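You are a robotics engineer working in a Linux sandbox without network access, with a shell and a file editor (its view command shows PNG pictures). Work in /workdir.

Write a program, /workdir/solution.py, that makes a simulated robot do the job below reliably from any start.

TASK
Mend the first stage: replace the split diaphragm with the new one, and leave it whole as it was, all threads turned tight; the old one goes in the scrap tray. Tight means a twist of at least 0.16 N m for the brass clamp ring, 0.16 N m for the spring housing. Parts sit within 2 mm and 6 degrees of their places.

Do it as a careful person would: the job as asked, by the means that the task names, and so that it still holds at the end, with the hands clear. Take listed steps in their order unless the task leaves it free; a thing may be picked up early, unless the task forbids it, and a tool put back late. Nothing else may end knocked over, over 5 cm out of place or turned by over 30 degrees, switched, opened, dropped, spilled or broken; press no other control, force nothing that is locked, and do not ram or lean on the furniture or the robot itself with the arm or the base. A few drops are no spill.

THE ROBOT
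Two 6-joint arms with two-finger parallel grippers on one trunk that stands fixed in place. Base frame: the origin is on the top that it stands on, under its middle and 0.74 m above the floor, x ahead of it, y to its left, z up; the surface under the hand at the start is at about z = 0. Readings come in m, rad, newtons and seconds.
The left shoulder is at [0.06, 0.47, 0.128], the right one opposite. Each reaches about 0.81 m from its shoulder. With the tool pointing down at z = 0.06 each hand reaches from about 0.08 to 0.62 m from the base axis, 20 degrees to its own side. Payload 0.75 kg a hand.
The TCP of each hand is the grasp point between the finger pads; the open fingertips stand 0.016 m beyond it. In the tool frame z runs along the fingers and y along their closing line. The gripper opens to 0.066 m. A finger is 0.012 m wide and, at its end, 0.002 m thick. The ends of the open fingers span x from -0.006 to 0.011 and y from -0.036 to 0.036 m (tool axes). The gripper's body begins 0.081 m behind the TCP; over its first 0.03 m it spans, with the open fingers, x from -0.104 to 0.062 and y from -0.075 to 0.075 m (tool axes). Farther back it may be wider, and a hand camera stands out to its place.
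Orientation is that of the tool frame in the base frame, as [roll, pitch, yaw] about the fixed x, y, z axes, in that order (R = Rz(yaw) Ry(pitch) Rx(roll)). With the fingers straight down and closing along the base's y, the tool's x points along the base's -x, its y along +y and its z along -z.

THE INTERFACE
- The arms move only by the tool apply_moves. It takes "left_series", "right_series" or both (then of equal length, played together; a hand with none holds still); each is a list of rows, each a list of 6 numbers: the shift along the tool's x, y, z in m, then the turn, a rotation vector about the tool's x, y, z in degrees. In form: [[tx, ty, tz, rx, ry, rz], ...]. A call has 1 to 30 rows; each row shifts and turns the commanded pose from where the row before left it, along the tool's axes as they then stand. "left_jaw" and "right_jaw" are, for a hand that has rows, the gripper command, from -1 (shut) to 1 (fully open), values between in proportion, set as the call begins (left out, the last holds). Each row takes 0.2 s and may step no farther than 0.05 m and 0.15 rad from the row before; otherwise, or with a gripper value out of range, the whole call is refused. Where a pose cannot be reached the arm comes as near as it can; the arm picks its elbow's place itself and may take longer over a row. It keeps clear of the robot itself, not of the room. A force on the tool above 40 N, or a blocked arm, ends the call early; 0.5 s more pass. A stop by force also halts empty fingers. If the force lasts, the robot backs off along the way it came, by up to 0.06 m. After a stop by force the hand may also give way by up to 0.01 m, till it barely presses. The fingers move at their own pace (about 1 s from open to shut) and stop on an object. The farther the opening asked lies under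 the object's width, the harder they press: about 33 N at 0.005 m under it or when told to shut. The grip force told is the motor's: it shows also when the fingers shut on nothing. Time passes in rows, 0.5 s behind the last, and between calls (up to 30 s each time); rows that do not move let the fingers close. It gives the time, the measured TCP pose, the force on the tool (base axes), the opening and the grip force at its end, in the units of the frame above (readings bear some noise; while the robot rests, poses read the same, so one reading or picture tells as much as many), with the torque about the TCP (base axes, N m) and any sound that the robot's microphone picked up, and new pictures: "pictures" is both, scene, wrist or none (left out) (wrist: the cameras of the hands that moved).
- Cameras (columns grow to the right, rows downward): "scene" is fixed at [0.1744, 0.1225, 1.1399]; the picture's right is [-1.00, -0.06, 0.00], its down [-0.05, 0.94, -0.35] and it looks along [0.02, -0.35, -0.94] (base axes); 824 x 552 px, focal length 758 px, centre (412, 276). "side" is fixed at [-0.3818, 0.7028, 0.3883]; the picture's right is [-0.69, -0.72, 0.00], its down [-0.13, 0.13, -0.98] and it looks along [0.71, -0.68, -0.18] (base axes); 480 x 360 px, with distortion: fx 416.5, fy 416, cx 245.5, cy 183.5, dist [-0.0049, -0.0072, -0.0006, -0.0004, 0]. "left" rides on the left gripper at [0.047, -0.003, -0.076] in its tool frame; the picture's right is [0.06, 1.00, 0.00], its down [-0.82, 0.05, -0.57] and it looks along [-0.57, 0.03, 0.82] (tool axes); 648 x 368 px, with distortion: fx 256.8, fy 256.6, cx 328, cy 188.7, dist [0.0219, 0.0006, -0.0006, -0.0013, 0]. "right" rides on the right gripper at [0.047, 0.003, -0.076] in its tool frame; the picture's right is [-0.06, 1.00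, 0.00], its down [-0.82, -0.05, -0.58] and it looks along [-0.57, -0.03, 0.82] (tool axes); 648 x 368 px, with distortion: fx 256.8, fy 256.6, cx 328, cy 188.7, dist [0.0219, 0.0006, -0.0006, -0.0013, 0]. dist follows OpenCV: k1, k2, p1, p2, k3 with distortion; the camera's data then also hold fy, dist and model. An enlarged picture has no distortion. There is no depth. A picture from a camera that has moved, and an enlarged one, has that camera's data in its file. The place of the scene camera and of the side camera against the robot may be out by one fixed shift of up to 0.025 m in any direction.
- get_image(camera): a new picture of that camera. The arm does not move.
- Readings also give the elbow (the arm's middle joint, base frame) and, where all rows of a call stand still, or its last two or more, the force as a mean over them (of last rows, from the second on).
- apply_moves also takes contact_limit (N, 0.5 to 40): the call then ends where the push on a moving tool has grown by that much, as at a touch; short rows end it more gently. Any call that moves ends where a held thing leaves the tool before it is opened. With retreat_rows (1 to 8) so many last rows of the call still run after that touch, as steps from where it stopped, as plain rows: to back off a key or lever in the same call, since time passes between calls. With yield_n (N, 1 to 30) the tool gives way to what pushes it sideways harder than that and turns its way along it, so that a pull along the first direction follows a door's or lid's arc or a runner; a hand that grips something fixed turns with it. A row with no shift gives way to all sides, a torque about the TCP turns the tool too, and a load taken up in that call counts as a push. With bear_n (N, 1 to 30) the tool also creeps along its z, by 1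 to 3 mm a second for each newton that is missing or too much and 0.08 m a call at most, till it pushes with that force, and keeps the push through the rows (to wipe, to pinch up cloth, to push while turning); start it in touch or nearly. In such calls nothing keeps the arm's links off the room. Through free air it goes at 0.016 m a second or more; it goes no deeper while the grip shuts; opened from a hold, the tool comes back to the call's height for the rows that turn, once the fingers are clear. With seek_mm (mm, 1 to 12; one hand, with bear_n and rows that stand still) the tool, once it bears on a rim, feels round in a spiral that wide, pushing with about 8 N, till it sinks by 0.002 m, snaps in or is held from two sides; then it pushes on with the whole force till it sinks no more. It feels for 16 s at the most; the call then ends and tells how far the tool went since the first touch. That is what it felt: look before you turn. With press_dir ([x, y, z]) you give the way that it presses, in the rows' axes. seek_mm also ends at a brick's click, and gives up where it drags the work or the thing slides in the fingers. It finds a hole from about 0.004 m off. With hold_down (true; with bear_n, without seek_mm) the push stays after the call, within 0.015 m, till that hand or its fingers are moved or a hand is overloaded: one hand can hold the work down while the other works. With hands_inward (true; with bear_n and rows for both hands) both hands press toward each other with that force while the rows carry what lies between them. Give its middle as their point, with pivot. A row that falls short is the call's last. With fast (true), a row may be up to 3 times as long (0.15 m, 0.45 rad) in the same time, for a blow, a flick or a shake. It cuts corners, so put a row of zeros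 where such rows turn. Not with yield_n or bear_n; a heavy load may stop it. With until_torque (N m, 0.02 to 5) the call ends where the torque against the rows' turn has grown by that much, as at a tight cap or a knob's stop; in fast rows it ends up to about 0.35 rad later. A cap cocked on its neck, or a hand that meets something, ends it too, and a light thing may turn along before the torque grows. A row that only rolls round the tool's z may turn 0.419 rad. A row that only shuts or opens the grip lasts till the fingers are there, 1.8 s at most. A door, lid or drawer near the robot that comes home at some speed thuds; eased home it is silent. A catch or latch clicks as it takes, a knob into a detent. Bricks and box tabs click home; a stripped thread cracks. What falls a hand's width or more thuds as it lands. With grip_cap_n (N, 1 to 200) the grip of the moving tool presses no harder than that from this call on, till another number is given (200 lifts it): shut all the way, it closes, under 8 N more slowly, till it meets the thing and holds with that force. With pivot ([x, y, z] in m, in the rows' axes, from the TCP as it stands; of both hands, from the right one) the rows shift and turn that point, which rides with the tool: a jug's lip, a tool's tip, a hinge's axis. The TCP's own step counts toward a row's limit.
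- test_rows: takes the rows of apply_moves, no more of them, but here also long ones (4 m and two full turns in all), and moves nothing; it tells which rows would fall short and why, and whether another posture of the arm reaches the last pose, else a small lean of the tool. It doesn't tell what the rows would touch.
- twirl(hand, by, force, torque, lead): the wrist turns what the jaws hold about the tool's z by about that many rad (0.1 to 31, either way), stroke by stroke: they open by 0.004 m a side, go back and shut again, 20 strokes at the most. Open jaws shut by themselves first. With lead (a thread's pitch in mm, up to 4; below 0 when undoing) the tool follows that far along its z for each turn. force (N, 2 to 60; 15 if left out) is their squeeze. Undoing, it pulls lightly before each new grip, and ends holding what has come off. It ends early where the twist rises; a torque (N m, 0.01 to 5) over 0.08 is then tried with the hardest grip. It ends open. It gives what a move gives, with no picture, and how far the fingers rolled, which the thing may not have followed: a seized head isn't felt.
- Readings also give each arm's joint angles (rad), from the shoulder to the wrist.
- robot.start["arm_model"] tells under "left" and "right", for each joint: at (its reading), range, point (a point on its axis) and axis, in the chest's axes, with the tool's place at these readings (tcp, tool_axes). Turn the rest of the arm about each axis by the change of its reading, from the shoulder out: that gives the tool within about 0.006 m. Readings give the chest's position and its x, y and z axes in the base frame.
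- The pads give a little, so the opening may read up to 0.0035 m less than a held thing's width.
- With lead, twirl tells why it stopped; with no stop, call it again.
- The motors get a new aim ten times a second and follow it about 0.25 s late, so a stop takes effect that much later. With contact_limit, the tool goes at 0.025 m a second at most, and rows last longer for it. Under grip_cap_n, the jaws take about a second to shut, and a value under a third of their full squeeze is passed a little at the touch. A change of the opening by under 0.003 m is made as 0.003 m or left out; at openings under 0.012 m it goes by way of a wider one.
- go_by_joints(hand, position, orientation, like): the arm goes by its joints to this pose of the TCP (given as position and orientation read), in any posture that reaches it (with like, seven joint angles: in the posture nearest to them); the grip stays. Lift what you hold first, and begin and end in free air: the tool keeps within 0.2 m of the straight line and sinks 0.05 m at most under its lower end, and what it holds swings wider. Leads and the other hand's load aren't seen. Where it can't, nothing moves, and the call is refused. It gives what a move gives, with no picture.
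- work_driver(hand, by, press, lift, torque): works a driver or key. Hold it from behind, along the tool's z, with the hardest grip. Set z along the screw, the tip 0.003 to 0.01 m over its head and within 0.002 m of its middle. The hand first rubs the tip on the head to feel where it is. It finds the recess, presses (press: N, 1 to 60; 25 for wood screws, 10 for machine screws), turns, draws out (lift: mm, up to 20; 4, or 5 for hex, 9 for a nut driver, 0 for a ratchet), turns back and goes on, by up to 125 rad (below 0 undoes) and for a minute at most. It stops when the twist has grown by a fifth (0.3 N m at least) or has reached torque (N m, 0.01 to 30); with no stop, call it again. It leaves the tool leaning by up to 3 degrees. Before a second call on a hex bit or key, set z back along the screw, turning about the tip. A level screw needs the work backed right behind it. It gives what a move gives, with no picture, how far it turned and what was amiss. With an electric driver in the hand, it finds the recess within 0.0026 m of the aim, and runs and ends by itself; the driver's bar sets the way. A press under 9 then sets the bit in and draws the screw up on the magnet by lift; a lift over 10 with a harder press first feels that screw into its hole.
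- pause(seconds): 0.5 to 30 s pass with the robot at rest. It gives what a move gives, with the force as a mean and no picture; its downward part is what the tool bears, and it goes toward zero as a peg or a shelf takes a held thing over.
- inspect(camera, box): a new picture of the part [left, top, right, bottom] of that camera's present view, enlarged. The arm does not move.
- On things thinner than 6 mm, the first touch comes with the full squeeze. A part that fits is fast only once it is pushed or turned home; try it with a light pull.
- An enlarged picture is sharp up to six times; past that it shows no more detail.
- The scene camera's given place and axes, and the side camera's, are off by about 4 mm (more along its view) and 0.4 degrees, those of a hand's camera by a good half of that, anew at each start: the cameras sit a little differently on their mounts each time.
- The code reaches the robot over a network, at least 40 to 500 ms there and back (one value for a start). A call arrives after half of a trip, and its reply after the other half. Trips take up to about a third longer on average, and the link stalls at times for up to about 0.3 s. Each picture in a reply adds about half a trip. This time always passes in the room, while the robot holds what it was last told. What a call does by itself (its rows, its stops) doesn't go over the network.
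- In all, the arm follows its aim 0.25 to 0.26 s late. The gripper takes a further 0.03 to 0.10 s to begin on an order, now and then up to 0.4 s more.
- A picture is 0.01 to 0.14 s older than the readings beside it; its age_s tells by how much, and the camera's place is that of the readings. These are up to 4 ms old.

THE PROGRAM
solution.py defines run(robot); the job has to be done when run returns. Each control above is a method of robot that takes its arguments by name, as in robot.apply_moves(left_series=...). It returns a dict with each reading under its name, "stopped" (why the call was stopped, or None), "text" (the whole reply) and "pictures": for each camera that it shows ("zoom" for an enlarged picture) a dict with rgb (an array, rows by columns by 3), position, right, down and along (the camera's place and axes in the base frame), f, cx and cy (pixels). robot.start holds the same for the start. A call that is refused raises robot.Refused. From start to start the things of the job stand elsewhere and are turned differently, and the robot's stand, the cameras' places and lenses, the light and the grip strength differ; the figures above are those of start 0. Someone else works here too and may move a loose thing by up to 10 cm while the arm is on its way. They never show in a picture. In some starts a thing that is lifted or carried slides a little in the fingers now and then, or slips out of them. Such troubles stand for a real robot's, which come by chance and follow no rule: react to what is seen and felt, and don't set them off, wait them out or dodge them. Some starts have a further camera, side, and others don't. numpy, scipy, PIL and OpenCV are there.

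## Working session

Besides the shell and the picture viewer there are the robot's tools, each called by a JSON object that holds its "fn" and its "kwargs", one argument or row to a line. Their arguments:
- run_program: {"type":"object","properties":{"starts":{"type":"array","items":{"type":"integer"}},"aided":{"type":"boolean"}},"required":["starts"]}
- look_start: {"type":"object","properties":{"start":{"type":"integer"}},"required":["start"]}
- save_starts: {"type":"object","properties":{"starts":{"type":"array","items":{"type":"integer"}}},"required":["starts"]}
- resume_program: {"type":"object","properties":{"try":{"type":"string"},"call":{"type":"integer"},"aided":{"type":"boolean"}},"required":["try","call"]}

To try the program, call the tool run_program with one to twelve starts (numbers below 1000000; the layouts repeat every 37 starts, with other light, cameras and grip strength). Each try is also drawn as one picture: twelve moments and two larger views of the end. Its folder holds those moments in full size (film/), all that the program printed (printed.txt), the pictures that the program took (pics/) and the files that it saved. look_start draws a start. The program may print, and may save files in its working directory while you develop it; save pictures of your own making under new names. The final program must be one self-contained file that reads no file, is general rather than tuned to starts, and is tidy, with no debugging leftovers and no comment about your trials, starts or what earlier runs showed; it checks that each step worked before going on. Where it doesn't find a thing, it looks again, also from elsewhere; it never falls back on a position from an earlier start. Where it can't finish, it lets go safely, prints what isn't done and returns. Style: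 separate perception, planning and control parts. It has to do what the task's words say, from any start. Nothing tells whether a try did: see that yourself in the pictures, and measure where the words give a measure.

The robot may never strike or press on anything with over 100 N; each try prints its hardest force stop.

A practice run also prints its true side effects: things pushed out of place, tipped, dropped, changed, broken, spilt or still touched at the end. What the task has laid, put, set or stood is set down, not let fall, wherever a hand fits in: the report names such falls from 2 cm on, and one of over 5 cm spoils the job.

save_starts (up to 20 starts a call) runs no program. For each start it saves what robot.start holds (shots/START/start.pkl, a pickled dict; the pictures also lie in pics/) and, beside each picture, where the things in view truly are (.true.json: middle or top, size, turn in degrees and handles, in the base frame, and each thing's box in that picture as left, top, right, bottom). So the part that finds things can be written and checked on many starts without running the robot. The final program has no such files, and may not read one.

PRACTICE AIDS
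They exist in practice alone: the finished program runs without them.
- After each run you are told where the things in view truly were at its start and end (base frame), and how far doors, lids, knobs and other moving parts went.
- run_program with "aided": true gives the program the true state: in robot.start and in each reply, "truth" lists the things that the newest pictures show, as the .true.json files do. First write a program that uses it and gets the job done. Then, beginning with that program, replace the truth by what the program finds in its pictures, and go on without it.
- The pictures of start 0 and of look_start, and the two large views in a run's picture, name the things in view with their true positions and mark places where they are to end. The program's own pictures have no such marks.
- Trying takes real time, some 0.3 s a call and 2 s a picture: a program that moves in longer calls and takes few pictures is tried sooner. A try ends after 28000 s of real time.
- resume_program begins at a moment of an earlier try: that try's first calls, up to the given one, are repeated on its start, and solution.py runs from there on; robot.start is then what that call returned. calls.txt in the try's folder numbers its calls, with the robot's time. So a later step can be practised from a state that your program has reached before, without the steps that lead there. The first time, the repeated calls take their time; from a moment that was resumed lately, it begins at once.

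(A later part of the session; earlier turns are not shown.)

View /workdir/pics/m.png

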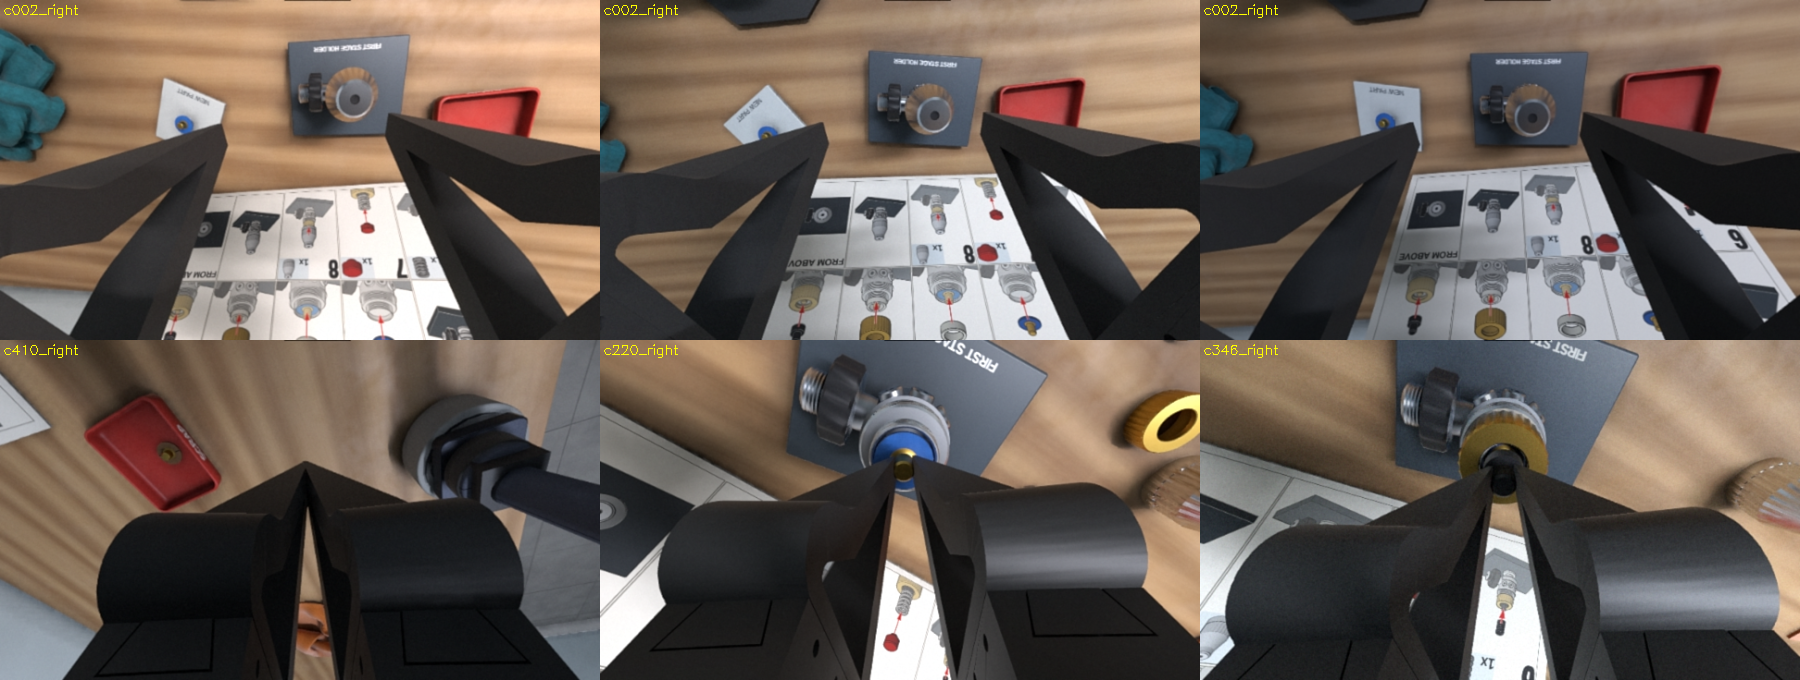

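```bash
cd /workdir && wc -l src/*.py && cat src/a_geo.py src/b_see.py
```

```text
  100 src/a_geo.py
  451 src/b_see.py
  100 src/c_plan.py
  278 src/d_ctl.py
  250 src/e_job.py
   94 src/z_dev.py
 1273 total
"""Replace the split diaphragm of a regulator's first stage, using the right arm.

The file has four parts: geometry, perception, planning and control.  The job at
the end strings them together.  Lengths are in metres and angles in radians.
"""
import itertools
from dataclasses import dataclass, replace

import cv2
import numpy as np
from scipy.ndimage import gaussian_filter1d, map_coordinates
from scipy.optimize import least_squares
from scipy.spatial.transform import Rotation

MM = 1e-3
UP = np.array([0.0, 0.0, 1.0])


class Trouble(Exception):
    """A step could not be done."""


class Dropped(Trouble):
    """What the hand held has left the fingers."""


# =============================================================================
# Geometry
# =============================================================================

def turn(vector):
    """Rotation matrix of a rotation vector."""
    return cv2.Rodrigues(np.asarray(vector, float))[0]


def turn_vector(matrix):
    return Rotation.from_matrix(matrix).as_rotvec()


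def about_z(angle):
    return turn([0.0, 0.0, angle])


def pointing_down(yaw=0.0, lean=0.0):
    """Tool axes with the fingers down; at yaw 0 the camera is on the robot's side."""
    return about_z(yaw) @ turn([0.0, lean, 0.0]) @ np.diag([-1.0, 1.0, -1.0])


def at_height(xy, z):
    return np.array([xy[0], xy[1], z], float)


def norm(vector):
    return float(np.linalg.norm(vector))


class Chain:
    """Kinematics of the six moving joints of the right arm, in the base frame."""

    MOVING = [0, 1, 3, 4, 5, 6]

    def __init__(self, start):
        model = start["arm_model"]["right"]
        chest = np.array(start["chest position"], float)
        self.home = np.array(model["at"], float)[self.MOVING]
        self.points = np.array(model["point"], float)[self.MOVING] + chest
        axes = np.array(model["axis"], float)[self.MOVING]
        self.axes = axes / np.linalg.norm(axes, axis=1, keepdims=True)
        self.tcp = np.array(model["tcp"], float) + chest
        self.tool = Rotation.from_matrix(np.array(model["tool_axes"], float).T).as_matrix()

    def _walk(self, joints):
        rot, shift, frames = np.eye(3), np.zeros(3), []
        for point, axis, angle in zip(self.points, self.axes, joints - self.home):
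            frames.append((rot @ point + shift, rot @ axis))
            step = turn(axis * angle)
            shift = shift + rot @ (point - step @ point)
            rot = rot @ step
        return rot @ self.tcp + shift, rot @ self.tool, frames

    def forward(self, joints):
        return self._walk(joints)[:2]

    def jacobian(self, joints, point=(0.0, 0.0, 0.0)):
        """Motion of a point that rides with the tool, and the tool's turn, per joint."""
        tcp, axes, frames = self._walk(joints)
        origins, directions = (np.array(column) for column in zip(*frames))
        return np.vstack([np.cross(directions, tcp + axes @ point - origins).T, directions.T])

    def inverse(self, position, axes, seed):
        joints = np.array(seed, float)
        for _ in range(40):
            tcp, now = self.forward(joints)
            error = np.r_[position - tcp, turn_vector(axes @ now.T)]
            if norm(error) < 1e-7:
                return joints
            step = np.linalg.lstsq(self.jacobian(joints), error, rcond=1e-6)[0]
            joints += step * min(1.0, 0.4 / np.abs(step).max())
        raise Trouble("a pose is out of the arm's reach")


# =============================================================================
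# Perception
# =============================================================================

PLATE_HALF = np.array([72.0, 58.0]) * MM
PLATE_TOP = 17.5 * MM
TRAY_HALF = np.array([55.0, 45.0]) * MM
TRAY_RIM, TRAY_FLOOR = 22 * MM, 4 * MM
HOUSING_TOP = 143.3 * MM
HOUSING_HOLE = 3.9 * MM
FINGERTIP = 16.0 * MM
FULL_OPENING = 66.0 * MM
# One open finger's outline near its end as the camera sees it: from, to, outward (tool frame, mm).
FINGER_OUTLINE = [((8.7, 33.0, 16.0), (-0.9, 33.0, 16.0), (0, -1, 0)),
                  ((-0.9, 33.0, 16.0), (-2.8, 33.2, 10.0), (-1, 0, 0)),
                  ((8.5, 35.3, 16.0), (7.2, 40.0, 16.0), (1, 0, 0))]

RED = (1.0, 0.0, 0.0)
BRIGHT = (0.33, 0.34, 0.33)
WARM = (1.0, 0.0, -1.0)


def picture_pose(picture):
    axes = np.array([picture["right"], picture["down"], picture["along"]], float).T
    return np.array(picture["position"], float), Rotation.from_matrix(axes).as_matrix()


def sample(image, pixels):
    return map_coordinates(image, [pixels[..., 1], pixels[..., 0]], order=1, mode="nearest")


def soften(gaps, scale):
    """Residuals whose squares grow only slowly beyond scale, so that stray edges count little."""
    return np.sign(gaps) * scale * np.sqrt(np.log1p((gaps / scale) ** 2))


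class Rig:
    """The arm and its camera as they truly are.

    The errors are six joint offsets, the camera's shift and turn on its seat, and a lift.
    """

    SPREAD = np.r_[1e-5, 0.004, 0.004, 0.08, 0.08, 0.08, [2.5 * MM] * 3, [0.004] * 3, 1.5 * MM]

    def __init__(self, chain, reading):
        self.chain = chain
        tcp, axes = read_pose(reading)
        place, view = picture_pose(reading["pictures"]["right"])
        self.seat = axes.T @ (place - tcp), axes.T @ view
        self.errors = np.zeros(13)
        self.whole_view = View(reading["pictures"]["right"], self, chain.home)

    @property
    def offsets(self):
        return self.errors[:6]

    def joints_of(self, picture, seed):
        """The joint readings at which a picture was taken."""
        place, view = picture_pose(picture)
        axes = view @ self.seat[1].T
        return self.chain.inverse(place - axes @ self.seat[0], axes, seed)

    def tool(self, joints):
        tcp, axes = self.chain.forward(joints + self.offsets)
        return tcp + self.errors[12] * UP, axes

    def joints_for(self, tcp, axes, seed):
        return self.chain.inverse(tcp - self.errors[12] * UP, axes, seed + self.offsets) - self.offsets

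    def camera_in_tool(self):
        return self.seat[0] + self.errors[6:9], turn(self.errors[9:12]) @ self.seat[1]

    def camera(self, joints):
        tcp, axes = self.tool(joints)
        place, view = self.camera_in_tool()
        return tcp + axes @ place, axes @ view


def read_pose(reading):
    return (np.array(reading["right_position"], float),
            Rotation.from_euler("xyz", reading["right_orientation"]).as_matrix())


class View:
    """A picture of the hand camera, placed by the rig."""

    def __init__(self, picture, rig, seed, opening=FULL_OPENING):
        self.rgb = np.asarray(picture["rgb"], np.float32)
        self.opening = opening
        self.focal = np.array([picture["f"], picture.get("fy", picture["f"])], float)
        self.centre = np.array([picture["cx"], picture["cy"]], float) - 0.5
        self.distortion = picture.get("dist")
        self.rig = rig
        self.joints = rig.joints_of(picture, seed)
        self.place()

    def place(self):
        self.position, self.axes = self.rig.camera(self.joints)

    def from_tool(self, points):
        tcp, axes = self.rig.tool(self.joints)
        return tcp + np.asarray(points) @ axes.T

    def project(self, points):
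        local = (np.asarray(points) - self.position) @ self.axes
        depth = np.maximum(local[..., 2], 1e-3)
        x, y = local[..., 0] / depth, local[..., 1] / depth
        if self.distortion is not None:
            k1, k2, p1, p2, k3 = self.distortion
            r = np.minimum(x * x + y * y, 4.0)
            gain = 1 + r * (k1 + r * (k2 + r * k3))
            x, y = (x * gain + 2 * p1 * x * y + p2 * (r + 2 * x * x),
                    y * gain + 2 * p2 * x * y + p1 * (r + 2 * y * y))
        return np.stack([x, y], -1) * self.focal + self.centre

    def shows(self, pixels, margin=3):
        rows, columns = self.rgb.shape[:2]
        return ((pixels[..., 0] > margin) & (pixels[..., 0] < columns - 1 - margin)
                & (pixels[..., 1] > margin) & (pixels[..., 1] < rows - 1 - margin))

    def sees(self, points):
        """Which points are in the picture and not behind a finger."""
        tcp, axes = self.rig.tool(self.joints)
        eye = self.rig.camera_in_tool()[0]
        rays = (points - tcp) @ axes - eye
        to_tips = (FINGERTIP - eye[2]) / np.maximum(rays[..., 2:], 1e-6)
        to_back = (eye[0] + 10 * MM) / np.maximum(-rays[..., :1], 1e-6)
        crossing = eye + rays * np.minimum(np.minimum(to_tips, to_back), 1.0)
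        hidden = (np.abs(crossing[..., 1]) > self.opening / 2 - 0.5 * MM) & (crossing[..., 0] < 10 * MM)
        return self.shows(self.project(points)) & ~hidden

    def channel(self, mix):
        return self.rgb @ np.array(mix, np.float32)

    def lightness(self):
        return np.log(self.channel(BRIGHT) + 12.0)

    def warmth(self):
        """About 0.35 on wood, 0 on white and grey, and -0.2 on the holder's plate."""
        return self.channel(WARM) / (self.rgb[..., 0] + self.rgb[..., 2] + 20.0)

    def normals(self, points, along, outward):
        """Pixels of an outline's points and its outward normals in the picture."""
        pixels = self.project(points)
        tangent = self.project(points + 1e-5 * along) - pixels
        normal = np.stack([tangent[:, 1], -tangent[:, 0]], -1)
        normal /= np.linalg.norm(normal, axis=1, keepdims=True) + 1e-12
        side = np.sum((self.project(points + 1e-5 * outward) - pixels) * normal, axis=1)
        return pixels, normal * np.where(side < 0, -1.0, 1.0)[:, None]

    def trace(self, image, pixels, normals, span):
        """Where the image rises most steeply along each normal, within span (an angle)."""
        reach = max(span * self.focal[0], 2.5)
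        steps = np.arange(-reach - 2, reach + 2, 0.2)
        profile = sample(image, pixels[:, None] + steps[None, :, None] * normals[:, None])
        slope = gaussian_filter1d(profile, 5, axis=1, order=1)[:, 10:-10] * 5
        best = slope.argmax(axis=1)
        edges = pixels + steps[10:-10][best][:, None] * normals
        inside = (best > 0) & (best < slope.shape[1] - 1) & self.shows(edges)
        return edges, np.where(inside, slope.max(axis=1), 0.0)

    def from_above(self, image, low, high, z, cell):
        """The image spread on a level plane, and which of its cells are in view."""
        x, y = np.meshgrid(np.arange(low[0], high[0], cell), np.arange(low[1], high[1], cell), indexing="ij")
        points = np.stack([x, y, np.full_like(x, z)], -1)
        return sample(image, self.project(points)), self.sees(points), points


class Edges:
    """Edge points found in a view, with the model points that they belong to."""

    def __init__(self, view, model, edges, normals, good):
        self.view, self.model = view, model[good]
        self.edges, self.normals, self.good = edges[good], normals[good], good

    def misfit(self, points):
        """Distances of the placed model points from their edges, in mrad."""
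        gap = np.sum((self.view.project(points) - self.edges) * self.normals, axis=1)
        return 1e3 * gap / self.view.focal[0]


def on_holder(holder, points):
    """Points of the holder's own frame in the base frame; holder is (x, y, yaw)."""
    return points @ about_z(holder[2]).T + [holder[0], holder[1], 0.0]


def ring_points(radius, z, count=72, arc=np.pi, middle=0.0):
    """Points of a level circle about the z axis, and their outward directions."""
    angles = middle + arc * np.linspace(-1, 1, count, endpoint=False)
    outward = np.stack([np.cos(angles), np.sin(angles), np.zeros(count)], -1)
    return radius * outward + z * UP, outward


def spot_rectangle(view, likeness, half, z, near, reach):
    """(x, y, yaw) and score of the level rectangle that best covers where likeness is 1, not -1."""
    cell, size = 3 * MM, reach + norm(half) + 20 * MM
    values, seen, points = view.from_above(likeness, near[:2] - size, near[:2] + size, z, cell)
    values = np.where(seen, values, 0.0).astype(np.float32)
    allowed = np.linalg.norm(points[..., :2] - near[:2], axis=-1) < reach
    u, v = np.meshgrid(*[np.arange(-38, 39) * cell] * 2, indexing="ij")
    best = (None, -1.0)
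    for yaw in np.arange(0, np.pi, 0.06):
        c, s = np.cos(yaw), np.sin(yaw)
        out = np.maximum(abs(c * u + s * v) - half[0], abs(c * v - s * u) - half[1])
        inner, outer = (out < 0) & (out > -25 * MM), (out > 0) & (out < 18 * MM)
        stencil = (inner / inner.sum() - outer / outer.sum()).astype(np.float32)
        score = cv2.filter2D(values, -1, stencil, borderType=cv2.BORDER_CONSTANT)
        score -= cv2.filter2D(-seen.astype(np.float32), -1, stencil, borderType=cv2.BORDER_CONSTANT)
        peak = np.unravel_index(np.where(allowed, score, -2.0).argmax(), score.shape)
        if score[peak] > best[1]:
            best = (np.r_[points[peak][:2], yaw], float(score[peak]))
    return best


def spot_plate(view, near, reach):
    """Rough (x, y, yaw) of the holder, whose plate is bluish, or None."""
    bluish = np.where(view.channel(BRIGHT) > 150, -1.0, np.clip((0.12 - view.warmth()) / 0.2, -1.0, 1.0))
    holder, score = spot_rectangle(view, bluish, PLATE_HALF, PLATE_TOP, near, reach)
    return holder if score > 0.75 else None


def spot_tray(view, near, reach):
    """(x, y, yaw) of the red tray, or None."""
    red, green, blue = np.moveaxis(view.rgb + 8.0, -1, 0)
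    redness = np.clip(np.log(red * blue / green ** 2) / 0.2 - 1.8, -1.0, 1.0)
    tray, score = spot_rectangle(view, redness, TRAY_HALF, 0.75 * TRAY_RIM, near, reach)
    return tray if score > 0.9 else None


def spot_blue_disc(view, near, reach):
    """Rough place of the blue diaphragm near a place of about its height, or None."""
    cell = 1 * MM
    red, _, blue = np.moveaxis(view.rgb + 10.0, -1, 0)
    values, seen, points = view.from_above(np.log(blue / red), near[:2] - reach, near[:2] + reach, near[2], cell)
    values = np.where(seen, np.clip(values / 0.2 - 2.8, -1.0, 1.0), -1.0).astype(np.float32)
    out = np.hypot(*np.meshgrid(*[np.arange(-24, 25) * cell] * 2))
    disc, around = (out > 7 * MM) & (out < 12 * MM), (out > 16 * MM) & (out < 24 * MM)
    score = cv2.filter2D(values, -1, (disc / disc.sum() - around / around.sum()).astype(np.float32))
    peak = np.unravel_index(score.argmax(), score.shape)
    return points[peak] if score[peak] > 1.1 else None


def plate_edges(view, holder, span):
    """The plate's upper edges, where they stand against the wood."""
    spread = np.linspace(-0.9, 0.9, 30)[:, None]
    sides = np.array([[1.0, 0, 0], [-1.0, 0, 0], [0, 1.0, 0], [0, -1.0, 0]])
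    half = np.r_[PLATE_HALF, 0.0]
    model = np.vstack([(side + spread * np.cross(UP, side)) * half + PLATE_TOP * UP for side in sides])
    points = on_holder(holder, model)
    outward = np.repeat(sides, len(spread), axis=0) @ about_z(holder[2]).T
    pixels, normals = view.normals(points, np.cross(UP, outward), outward)
    edges, strength = view.trace(view.channel(WARM), pixels, normals, span)
    beside = normals * max(2.5, 0.008 * view.focal[0])
    warmth = view.warmth()
    good = ((strength > 3) & (sample(warmth, edges - beside) < 0.0) & (sample(warmth, edges + beside) > 0.12)
            & (np.sum((view.position - points) * outward, axis=1) < span * 0.2))
    return Edges(view, model, edges, normals, good)


def housing_edges(view, holder, span):
    """The rim of the black hole in the housing's top."""
    model, outward = ring_points(HOUSING_HOLE, HOUSING_TOP, 40)
    outward = outward @ about_z(holder[2]).T
    pixels, normals = view.normals(on_holder(holder, model), np.cross(UP, outward), outward)
    edges, strength = view.trace(view.lightness(), pixels, normals, span)
    return Edges(view, model, edges, normals, strength > 0.05)


def finger_edges(view, span):
    """The outlines of the two open fingertips against a lighter ground."""
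    model, along, outward = [], [], []
    for side in (-1.0, 1.0):
        for start, end, out in FINGER_OUTLINE:
            start, end, out = (np.array(v) * [1.0, side, 1.0] * MM for v in (start, end, out))
            for share in np.linspace(0.15, 0.85, 12):
                model.append(start + share * (end - start))
                along.append((end - start) / norm(end - start))
                outward.append(out / MM)
    model = np.array(model)
    axes = view.rig.tool(view.joints)[1]
    pixels, normals = view.normals(view.from_tool(model), np.array(along) @ axes.T, np.array(outward) @ axes.T)
    edges, strength = view.trace(np.log(view.channel(RED) + 30.0), pixels, normals, span)
    return Edges(view, model, edges, normals, strength > 0.05)


def calibrate(rig, holder, views, finger_view=None, spans=(0.02, 0.01)):
    """Fit the rig's errors and the holder's place to views of the closed first stage.

    Returns the holder's place and the share of the expected edge points that fit.
    """
    everything = views + ([finger_view] if finger_view else [])
    for span in spans:
        for view in everything:
            view.place()
        fixed = [plate_edges(view, holder, span) for view in views]
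        if span < 0.035:
            fixed += [housing_edges(view, holder, span) for view in views]
        fingers = [finger_edges(finger_view, span)] if finger_view else []

        def gaps(values):
            rig.errors = values[:13]
            for view in everything:
                view.place()
            parts = [found.misfit(on_holder(values[13:], found.model)) for found in fixed]
            parts += [found.misfit(found.view.from_tool(found.model)) for found in fingers] * 2
            return np.concatenate(parts)

        def costs(values):
            return np.r_[soften(gaps(values), 100 * span) / (250 * span), values[:13] / Rig.SPREAD]

        values = least_squares(costs, np.r_[rig.errors, holder], max_nfev=25,
                               x_scale=np.r_[Rig.SPREAD, 0.02, 0.02, 0.1]).x
        fitting, holder = np.sum(np.abs(gaps(values)) < 2.5), values[13:]
    return holder, fitting / (110.0 * len(views) + 144 * len(fingers))


def follow_holder(view, holder, spans=(0.04, 0.015, 0.008)):
    """The holder's place by its plate's edges, and how many edge points bear it out."""
    for span in spans:
        found = plate_edges(view, holder, span)

        def gaps(values):
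            return found.misfit(on_holder(values, found.model))

        before = holder
        holder = least_squares(lambda v: np.r_[soften(gaps(v), 100 * span), (v - before) / [0.02, 0.02, 0.2]],
                               holder, x_scale=[0.01, 0.01, 0.1], max_nfev=25).x
    return holder, int(np.sum(np.abs(gaps(holder)) < 2.5))


class Shape:
    """A round part as the camera sees it, in mm from the middle of its underside.

    Its circles are (radius, height); its solids, which may hide them, (bore, radius, from, to).
    """

    COUNT = 72

    def __init__(self, circles, solids):
        self.solids = np.array(solids) * MM
        self.points = np.array([ring_points(radius * MM, z * MM, self.COUNT)[0] for radius, z in circles])

    def placed(self, place, tilt=(0.0, 0.0)):
        return place + self.points @ turn([tilt[0], tilt[1], 0.0]).T

    def hides(self, place, points, eye):
        hidden = np.zeros(points.shape[:-1], bool)
        for bore, radius, low, high in self.solids:
            for z in place[2] + np.linspace(low, high, 6):
                share = (z - points[..., 2:]) / (eye[2] - points[..., 2:])
                out = np.linalg.norm((points + share * (eye - points) - place)[..., :2], axis=-1)
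                hidden |= (share[..., 0] > 0.002) & (out > bore) & (out < radius)
        return hidden


BODY_SHAPE = Shape([(13.65, 88.9), (15.2, 90), (20.15, 83), (21.15, 81), (22.6, 74.1)],
                   [(13.8, 15.1, 82, 88.8), (0, 20, 74, 81)])
DIAPHRAGM_SHAPE = Shape([(13.15, 2.3), (6.55, 2.4), (4.55, 11.6), (3.72, 12.5)],
                        [(0, 13.0, 0, 2.1), (0, 4.4, 2.3, 11.5)])
THRUST_RING_SHAPE = Shape([(13.1, 7.3), (9.55, 7.3), (12.5, 7.9), (10.15, 7.9), (13.1, 0.5), (9.55, 0.5)],
                          [(9.7, 12.95, 0.4, 7.3)])
CLAMP_RING_SHAPE = Shape([(10.55, 17.85), (18.6, 18.1), (10.6, 14.8)],
                         [(10.7, 18.4, 14.9, 17.9), (15, 19.5, 0, 16.5)])
PAD_SHAPE = Shape([(8.85, 7.45), (5.15, 16.5), (4.13, 17.5), (8.87, 0.2)],
                  [(0, 8.7, 0, 7.3), (0, 5, 7.5, 16.3)])
SPRING_SHAPE = Shape([(10.07, 35.2), (9.05, 36.2), (10.05, 27.7)],
                     [(0, 9.9, 27.8, 35), (0, 9.3, 0, 27.8)])
HOUSING_SHAPE = Shape([(3.9, 71.3), (12.85, 71.3), (15.1, 69.2)],
                      [(0, 24, 0, 24), (0, 20, 24, 45), (0, 14.8, 45, 69)])


class EdgeMap:
    """How sharply a view's colours change, and which way."""

    def __init__(self, view, blur):
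        down, right = np.gradient(cv2.GaussianBlur(view.rgb, (0, 0), blur) * 2.5 * blur, axis=(0, 1))
        self.tensor = np.stack([right * right, right * down, down * down], -1).mean(axis=2).astype(np.float32)

    def response(self, pixels, normals):
        """From 0 up: how clearly an edge with these normals runs through these pixels."""
        flat = pixels.reshape(-1, pixels.shape[-2], 2).astype(np.float32)
        values = np.concatenate([cv2.remap(self.tensor, flat[first:first + 30000], None, cv2.INTER_LINEAR)
                                 for first in range(0, len(flat), 30000)])
        xx, xy, yy = np.moveaxis(values.reshape(pixels.shape[:-1] + (3,)), -1, 0)
        across = xx * normals[..., 0] ** 2 + 2 * xy * normals[..., 0] * normals[..., 1] + yy * normals[..., 1] ** 2
        return np.log(np.maximum((across + 9.0) / (3 * np.abs(xx + yy - across) + 9.0), 1.0))


def circle_normals(pixels):
    along = np.roll(pixels, -1, -2) - np.roll(pixels, 1, -2)
    return along[..., ::-1] * [1.0, -1.0] / (np.linalg.norm(along, axis=-1, keepdims=True) + 1e-9)


@dataclass
class Sighting:
    place: np.ndarray
    tilt: np.ndarray
    share: float         # of the expected edges that were seen


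def in_sight(view, shape, place, others):
    points = shape.placed(place)
    visible = view.sees(points)
    for other, where in [(shape, place)] + list(others):
        visible &= ~other.hides(where, points, view.position)
    return visible


def search_shape(view, shape, place, shifts, blur, others=(), every=1):
    """Scores of the shape at each shift from a place; blur is a length at that place."""
    visible = in_sight(view, shape, place, others)[:, ::every]
    edges = EdgeMap(view, max(0.8, blur * view.focal[0] / norm(view.position - place)))
    scores = []
    for some in np.array_split(shifts, len(shifts) // 2000 + 1):
        pixels = view.project(some[:, None, None] + shape.placed(place)[:, ::every])
        scores.append((np.minimum(edges.response(pixels, circle_normals(pixels)), 3.5) * visible).sum(axis=(1, 2)))
    return np.concatenate(scores) / max(visible.sum(), 1)


def lattice(reach, step, ray=UP, depths=(0.0,)):
    across = np.arange(-reach, reach + step / 2, step)
    return np.array([[x, y, 0.0] + depth * ray for x in across for y in across for depth in depths])


def fit_shape(view, shape, guess, reach=6 * MM, doubt=0.7 * MM, sway=0.01, others=(), tilt=(0.0, 0.0)):
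    """Find a part near a guess, whose height is known to within doubt and its tilt to within sway."""
    ray = (view.position - guess) / (view.position - guess)[2]
    place = guess
    for span, step, depths in ((reach, 0.5 * MM, (0.0,) if doubt < MM else np.linspace(-2, 2, 5) * doubt),
                               (0.6 * MM, 0.15 * MM, np.linspace(-1, 1, 5) * doubt)):
        shifts = lattice(span, step, ray, depths)
        scores = search_shape(view, shape, place, shifts, 0.6 * step, others)
        place = place + shifts[(scores - 0.03 * ((place[2] + shifts[:, 2] - guess[2]) / doubt) ** 2).argmax()]
    edges, pose = EdgeMap(view, 1.1), np.r_[place, tilt]
    prior, spread = np.r_[guess[2], tilt], np.array([doubt, sway, sway])
    for span in (4.0, 2.5, 1.5):
        pixels = view.project(shape.placed(pose[:3], pose[3:]))
        normals, steps = circle_normals(pixels), np.arange(-span - 1, span + 1.1, 0.2)
        profile = edges.response(pixels + steps[:, None, None, None] * normals, normals)
        profile = gaussian_filter1d(profile, 3, axis=0)
        best, visible = profile.argmax(axis=0), in_sight(view, shape, pose[:3], others)
        good = visible & (profile.max(axis=0) > 0.7) & (np.abs(steps[best]) <= span)
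        found, weight = pixels + steps[best][..., None] * normals, 2.0 * np.sqrt(16 / max(good.sum(), 16))

        def costs(values):
            gaps = np.sum((view.project(shape.placed(values[:3], values[3:])) - found) * normals, axis=-1)
            return np.r_[weight * soften(gaps[good], 0.4 * span), (values[2:] - prior) / spread]

        pose = least_squares(costs, pose, x_scale=[MM, MM, MM, 0.05, 0.05], max_nfev=15).x
    return Sighting(pose[:3], pose[3:], good.sum() / max(visible.sum(), 40))
```

```bash
cd /workdir && cat src/c_plan.py src/d_ctl.py
```

```text
# =============================================================================
# Planning
# =============================================================================

@dataclass(frozen=True)
class Part:
    """A part of the first stage.  Heights are those of its underside over the table."""
    name: str
    shape: Shape
    radius: float
    height: float
    seat: float          # where it sits when all is put together
    entry: float         # where, coming down, it begins to go into or over what is below
    below: float         # the top of what is below it
    width: float         # between the fingers
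    hold: float          # fingertips over its underside
    thread: float = 0.0  # how far it goes down on its thread

    @property
    def grip_point(self):
        """Its underside's middle in the tool frame: on the roll axis if it is to be turned."""
        return np.array([0.9 * MM if self.thread else 3.9 * MM, 0.0, FINGERTIP + self.hold])

    @property
    def full_turn(self):
        """The angle between loose and tight."""
        return self.thread / LEAD

    def outline(self, place, margin=5 * MM):
        return np.vstack([place + ring_points(self.radius + margin, z, 12)[0] for z in (0, self.height)])


def part_in_mm(name, shape, *lengths):
    return Part(name, shape, *(length * MM for length in lengths))


LEAD = 1.5 * MM / (2 * np.pi)  # of both threads, per radian
BOARD_TOP = 17 * MM
OLD_DIAPHRAGM = part_in_mm("split diaphragm", DIAPHRAGM_SHAPE, 13, 13, 85, 90, 90, 8, 7.7)
NEW_DIAPHRAGM = replace(OLD_DIAPHRAGM, name="new diaphragm")
THRUST_RING = part_in_mm("thrust ring", THRUST_RING_SHAPE, 12.5, 8, 88, 90, 98, 25, 4.0)
CLAMP_RING = part_in_mm("clamp ring", CLAMP_RING_SHAPE, 19, 18, 82, 94, 98, 38, 3.0, 4.5)
PAD = part_in_mm("spring pad", PAD_SHAPE, 8.5, 18, 94, 100, 100, 10, 10.5)
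SPRING = part_in_mm("spring with its guide", SPRING_SHAPE, 10, 36, 102, 112, 112, 18, 4.0)
HOUSING = part_in_mm("spring housing", HOUSING_SHAPE, 24, 71.3, 72.4, 100, 138, 48, 14.0, 6.0)
UPPER_PARTS = [THRUST_RING, CLAMP_RING, PAD, SPRING, HOUSING]
PARKING_ORDER = [SPRING, THRUST_RING, PAD, CLAMP_RING, HOUSING]
CENTRED_BY = {PAD: NEW_DIAPHRAGM, SPRING: PAD}  # the others go on the body's axis, as the clamp ring does

# The hand as boxes, each from a height over the fingertips up: height, tool x from, to, half y.
HAND = np.array([(0, -12, 16, 40), (20, -16, 22, 55), (45, -25, 30, 70),
                 (65, -30, 70, 78), (93, -107, 70, 78)]) * MM


@dataclass
class Obstacle:
    place: np.ndarray
    radius: float
    height: float


def hand_clearance(place, yaw, tip_height, obstacles):
    """The least level distance between the hand over this place and the obstacles."""
    least, axes = 1.0, pointing_down(yaw)
    for obstacle in obstacles:
        x, y, _ = axes.T @ at_height(obstacle.place[:2] - place[:2], 0.0)
        for start, back, front, half in HAND:
            if tip_height + start < obstacle.height + 5 * MM:
                least = min(least, np.hypot(max(back - x, x - front, 0), max(abs(y) - half, 0)) - obstacle.radius)
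    return least


def radial_yaw(chain, place):
    """The yaw at which the fingers close across the arm, the way in which it moves most exactly."""
    away = place[:2] - chain.points[0][:2]
    return float(np.arctan2(away[1], away[0]))


def fixed_obstacles(chain, holder):
    return [Obstacle(holder[:2], 26 * MM, 0.145), Obstacle(holder[:2], 70 * MM, 0.075),
            Obstacle(holder[:2], norm(PLATE_HALF), PLATE_TOP),
            Obstacle(chain.points[0][:2], 0.105, 0.12), Obstacle(np.zeros(2), 0.09, 0.4)]


def parking_spots(chain, holder, thing, obstacles, taken):
    """Spots where a part can stand and be taken again, nearest to the holder first.

    taken maps the other parts to their spots, which have to stay within the hand's reach.
    """
    others = [Obstacle(spot, other.radius, other.height) for other, spot in taken.items()]
    grid = [np.array([x, y]) for x in np.arange(0.12, 0.30, 0.01) for y in np.arange(-0.28, 0.0, 0.01)]
    for spot in sorted(grid, key=lambda xy: norm(xy - holder[:2])):
        itself = [Obstacle(spot, thing.radius, thing.height)]
        if (all(norm(spot - o.place[:2]) > thing.radius + o.radius + 12 * MM for o in obstacles + others)
                and hand_clearance(spot, radial_yaw(chain, spot), thing.hold, obstacles + others) > 10 * MM
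                and all(hand_clearance(place, radial_yaw(chain, place), other.hold, itself) > 10 * MM
                        for other, place in taken.items())):
            yield spot


# =============================================================================
# Control
# =============================================================================

ROLL_LIMIT = 2.88
EXACT = (0.35 * MM, 0.35 * MM, 1.0 * MM)


class Arm:
    """Moves the true tool to wanted poses, in spite of the joints' offsets and friction.

    A joint follows its command only once that lies a certain play ahead of it, so each
    command is the wanted reading plus the joint's sag plus its play on the side to which
    it has to go.  The sag is learnt anew from every move through free air.
    """

    PLAY = np.array([2.5, 15.0, 8.5, 2.5, 5.5, 4.0]) * 1e-3
    LATTICE = np.array(list(itertools.product(np.linspace(-1, 1, 17), repeat=3)))

    def __init__(self, robot):
        self.robot = robot
        self.chain = Chain(robot.start)
        self.rig = Rig(self.chain, robot.start)
        self._note(robot.start)
        self.command = self.joints.copy()
        self.sag = np.zeros(6)
        self.side = np.zeros(6)
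        self.lean = 0.0     # of the tool, about the line along which the fingers close
        self.drag = 5.0     # the upward force that friction alone gives on the way down
        self.gripped = 0.0  # the opening at which the fingers took hold of something

    # ---- readings ----

    def _note(self, reading):
        self.reading = reading
        angles = np.array(reading["right_joint angles"], float)[Chain.MOVING]
        tcp, axes = read_pose(reading)
        halfway = turn(turn_vector(self.chain.forward(angles)[1] @ axes.T) / 2) @ axes
        self.joints = self.chain.inverse(tcp, halfway, angles)

    @property
    def opening(self):
        return self.reading["right_gripper_width"]

    @property
    def push(self):
        """The upward force on the tool, with the joints' friction in it."""
        return self.reading["right_contact_force"][2]

    @property
    def axes(self):
        return self.rig.tool(self.joints)[1]

    def where(self, point=(0.0, 0.0, 0.0)):
        """The place of a point that rides with the tool."""
        tcp, axes = self.rig.tool(self.joints)
        return tcp + axes @ point

    @property
    def tilt(self):
        """The tool's turn out of the upright, about the base's x and y."""
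        return turn_vector(self.axes @ pointing_down(self.yaw).T)[:2]

    def in_tool(self, place):
        return self.axes.T @ (place - self.where())

    @property
    def yaw(self):
        ahead, rough = -self.axes[:, 0], self.joints[0] - self.joints[5]
        return rough + (np.arctan2(ahead[1], ahead[0]) - rough + np.pi) % (2 * np.pi) - np.pi

    # ---- pictures ----

    def look(self, points=None):
        """A picture of the hand camera; given points, enlarged so that it just shows them."""
        if points is None:
            picture = self.robot.get_image(camera="right")["pictures"]["right"]
        else:
            picture = self.robot.inspect(camera="right", box=self._box(points))["pictures"]["zoom"]
        view = View(picture, self.rig, self.joints, self.opening + (3 * MM if self.gripped else 0.0))
        self.joints = view.joints
        return view

    def _box(self, points):
        whole = self.rig.whole_view
        whole.joints = self.joints
        whole.place()
        size = np.array(whole.rgb.shape[1::-1], float)
        pixels = np.clip(whole.project(points), 0, size)
        low, high = pixels.min(axis=0), pixels.max(axis=0)
        half = size / 2 * np.clip(((high - low + 16) / size).max(), 1 / 6, 0.98)
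        middle = np.clip((low + high) / 2, half, size - half)
        return [float(v) for v in np.r_[middle - half, middle + half]]

    # ---- commands ----

    def _apply(self, rows, command, **options):
        """One call of the robot, whose rows lead to this command; returns why it was stopped, or None."""
        self._note(self.robot.apply_moves(right_series=rows, **options))
        stopped = self.reading["stopped"] or ("out of reach" if "out of reach" in self.reading["text"] else None)
        self.command = self.joints.copy() if stopped else command
        if stopped and self.gripped:
            self._note(self.robot.apply_moves(right_series=[[0.0] * 6]))
        if self.opening < self.gripped - 4 * MM:
            self.gripped = 0.0
            raise Dropped("it slipped out of the fingers")
        return stopped

    def _send(self, commands, opening=None, **options):
        """Play joint commands as rows."""
        if opening is not None:
            options["right_jaw"] = float(np.clip(2 * opening / FULL_OPENING - 1, -1, 1))
            self.gripped = 0.0
        position, axes = self.chain.forward(self.command)
        rows, last = [], self.command
        for command in commands:
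            goal, goal_axes = self.chain.forward(command)
            shift, twist = axes.T @ (goal - position), turn_vector(axes.T @ goal_axes)
            if norm(command[:5] - last[:5]) < 1e-9:
                shift, twist = np.zeros(3), UP * (command[5] - last[5])
            rows.append([float(v) for v in np.r_[shift, np.degrees(twist)]])
            position, axes, last = goal, goal_axes, command
        for first in range(0, len(rows), 30):
            stopped = self._apply(rows[first:first + 30], commands[first:first + 30][-1], **options)
            if stopped:
                raise Trouble(f"the arm stopped: {stopped}")

    def _learn(self, before, pushed):
        """After a free move: a joint that was pushed along trails by just its play."""
        lag = self.command - self.joints - self.sag
        moved = pushed & ((self.joints - before) * self.side > 0.0015)
        self.sag += lag - np.where(moved, self.side * self.PLAY, np.clip(lag, -self.PLAY, self.PLAY))
        self.drag += np.clip(self.push - self.drag, -0.1, 1.0)

    def _follow(self, path, free=True, rest=1, **options):
        """Take the joints through these readings."""
        commands, command, held, pushed = [], self.command.copy(), self.joints.copy(), np.zeros(6, bool)
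        before = held
        for wanted in path:
            step = wanted - held
            goes = np.abs(step) > np.where(np.sign(step) == self.side, 1e-6, 0.1 * self.PLAY)
            before = np.where(goes & (np.sign(step) != self.side), held, before)
            self.side = np.where(goes, np.sign(step), self.side)
            held = np.where(goes, wanted, held)
            command = np.where(goes, wanted + self.sag + self.side * self.PLAY, command)
            commands.append(command)
            pushed |= goes
        self._send(commands + [command] * rest, **options)
        if free:
            self._learn(before, pushed)

    def travel(self, places, yaw=None, lean=None, point=(0.0, 0.0, 0.0), pace=0.04, **options):
        """Take a point of the tool along straight lines through the places."""
        yaw = self.yaw if yaw is None else yaw
        self.lean = self.lean if lean is None else lean
        path, joints = [], self.joints
        if abs(yaw - self.yaw) > 0.5:
            goal = np.clip(joints[5] + self.yaw - yaw, -ROLL_LIMIT, ROLL_LIMIT)
            count = int(abs(goal - joints[5]) / 0.38) + 1
            path = [np.r_[joints[:5], roll] for roll in np.linspace(joints[5], goal, count + 1)[1:]]
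            joints = path[-1]
        place, axes = self.rig.tool(joints)
        place, last_axes = place + axes @ point, pointing_down(yaw, self.lean)
        for goal in np.atleast_2d(places):
            twist = turn_vector(last_axes @ axes.T)
            count = int(max(norm(goal - place) / pace, norm(twist) / 0.09)) + 1
            shares = np.cumsum([0.5] + [1.0] * (count - 1) + [0.5]) / count if count > 1 else [1.0]
            for share in shares:
                between = turn(share * twist) @ axes
                joints = self.rig.joints_for(place + share * (goal - place) - between @ point, between, joints)
                path.append(joints)
            place, axes = goal, last_axes
        self._follow(path, **options)

    def step(self, place, point, leeway=EXACT, free=True, **options):
        """A short, exact move: the plain shift that, by the joints' play, ends nearest.

        The leeway tells, along each of the tool's axes, how large a miss is all right.
        """
        scale = np.zeros((5, 6))
        scale[:3, :3], scale[3:, 3:5] = self.axes.T / np.array(leeway)[:, None], np.eye(2) / 0.025
        effect = scale @ self.chain.jacobian(self.joints + self.rig.offsets, point)
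        glide = np.linalg.inv(self.chain.jacobian(self.command))[:, :3]
        lag = np.clip(self.command - self.joints - self.sag, -self.PLAY, self.PLAY)
        shift = straight = place - self.where(point)
        wanted = scale @ np.r_[straight, turn_vector(pointing_down(self.yaw, self.lean) @ self.axes.T)]
        reversal = (0.25 * self.PLAY * np.linalg.norm(effect, axis=0)) ** 2
        for size in (8 * MM, 2.5 * MM, 0.6 * MM):
            shifts = shift + size * self.LATTICE
            ahead = lag + shifts @ glide.T
            moves = ahead - np.clip(ahead, -self.PLAY, self.PLAY)
            costs = (np.sum((moves @ effect.T - wanted) ** 2, axis=1) + (moves * self.side < 0) @ reversal
                     + np.sum((shifts - straight) ** 2, axis=1) / (10 * MM) ** 2)
            shift, move = shifts[costs.argmin()], moves[costs.argmin()]
        before = self.joints
        self.side = np.where(move != 0, np.sign(move), self.side)
        self.shift(shift, **options)
        if free:
            self._learn(before, move != 0)

    def shift(self, shift, **options):
        """Shift the command as it is, without turning it."""
        position, axes = self.chain.forward(self.command)
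        count = int(norm(shift) / (3 * MM)) + 1
        commands = [self.chain.inverse(position + shift * (k + 1) / count, axes, self.command) for k in range(count)]
        self._send(commands + commands[-1:], **options)

    def is_at(self, place, point, leeway):
        return bool(np.all(np.abs(self.in_tool(place) - point) < leeway))

    def approach(self, place, point, leeway=EXACT, **options):
        """Come down on a place in ever shorter steps; tells whether it got within the leeway."""
        for height in (10 * MM, 5 * MM, 2 * MM):
            if self.where(point)[2] - place[2] > height + 2 * MM:
                self.step(place + height * UP, point, **options)
        for _ in range(4):
            if self.is_at(place, point, leeway):
                return True
            self.step(place, point, leeway, **options)
        return self.is_at(place, point, leeway)

    def press(self, place, point, leeway=EXACT, stride=2 * MM):
        """Go down along the upright through a place until the tool bears on something.

        Returns False if it has passed the place's height without that.
        """
        stalls = 0
        while self.where(point)[2] > place[2]:
            before = self.where(point)[2]
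            self.step(at_height(place, before - stride), point, leeway, free=False)
            sunk = (before - self.where(point)[2]) / stride
            stalls = stalls + 1 if sunk < 0.25 else 0
            if self.push - self.drag > (9 if sunk > 0.6 else 3.5) or stalls == 3:
                return True
        return False

    def lift(self, height, pace=0.015, **options):
        """Straight up, with the tool turned as it is."""
        tcp, axes = self.rig.tool(self.joints)
        count = int(abs(height) / pace) + 1
        path = [self.rig.joints_for(tcp + height * (k + 1) / count * UP, axes, self.joints) for k in range(count)]
        self._follow(path, **options)

    def roll(self, angle, rise=0.0, pace=0.38, **options):
        """Turn the tool about its own axis, and let it rise meanwhile; tells whether it was stopped."""
        count = int(abs(angle) / pace) + 1
        row = [0.0, 0.0, float(-rise / count), 0.0, 0.0, float(np.degrees(angle / count))]
        position, axes = self.chain.forward(self.command)
        command = self.chain.inverse(position - rise * axes[:, 2], axes, self.command)
        command[5] += angle
        return bool(self._apply([row] * count, command, **options))

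    def relax(self, rows=1, **options):
        """Put the command amid each joint's play, so that the tool presses on nothing."""
        self._send([self.joints + self.sag] * rows, **options)

    def can_reach(self, tcp, yaw):
        """Ask the robot whether the tool can come down on this place."""
        position, axes = self.chain.forward(self.command)
        rows = []
        for height in (0.12, 0.06, 0.0):
            goal, goal_axes = self.chain.forward(self.rig.joints_for(tcp + height * UP, pointing_down(yaw), self.joints))
            rows.append([float(v) for v in np.r_[axes.T @ (goal - position), np.degrees(turn_vector(axes.T @ goal_axes))]])
            position, axes = goal, goal_axes
        return "fall short" not in self.robot.test_rows(right_series=rows)["text"]

    def set_jaws(self, opening, **options):
        self._send([self.command], opening=opening, **options)


    def shut(self, width):
        """Close the fingers on something of about this width."""
        if self.reading["right_grasp_force"] < 10:
            self.set_jaws(0.0)
        if abs(self.opening - width) > 3 * MM:
            raise Trouble("the fingers did not close on it as they should")
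        self.gripped = self.opening
```

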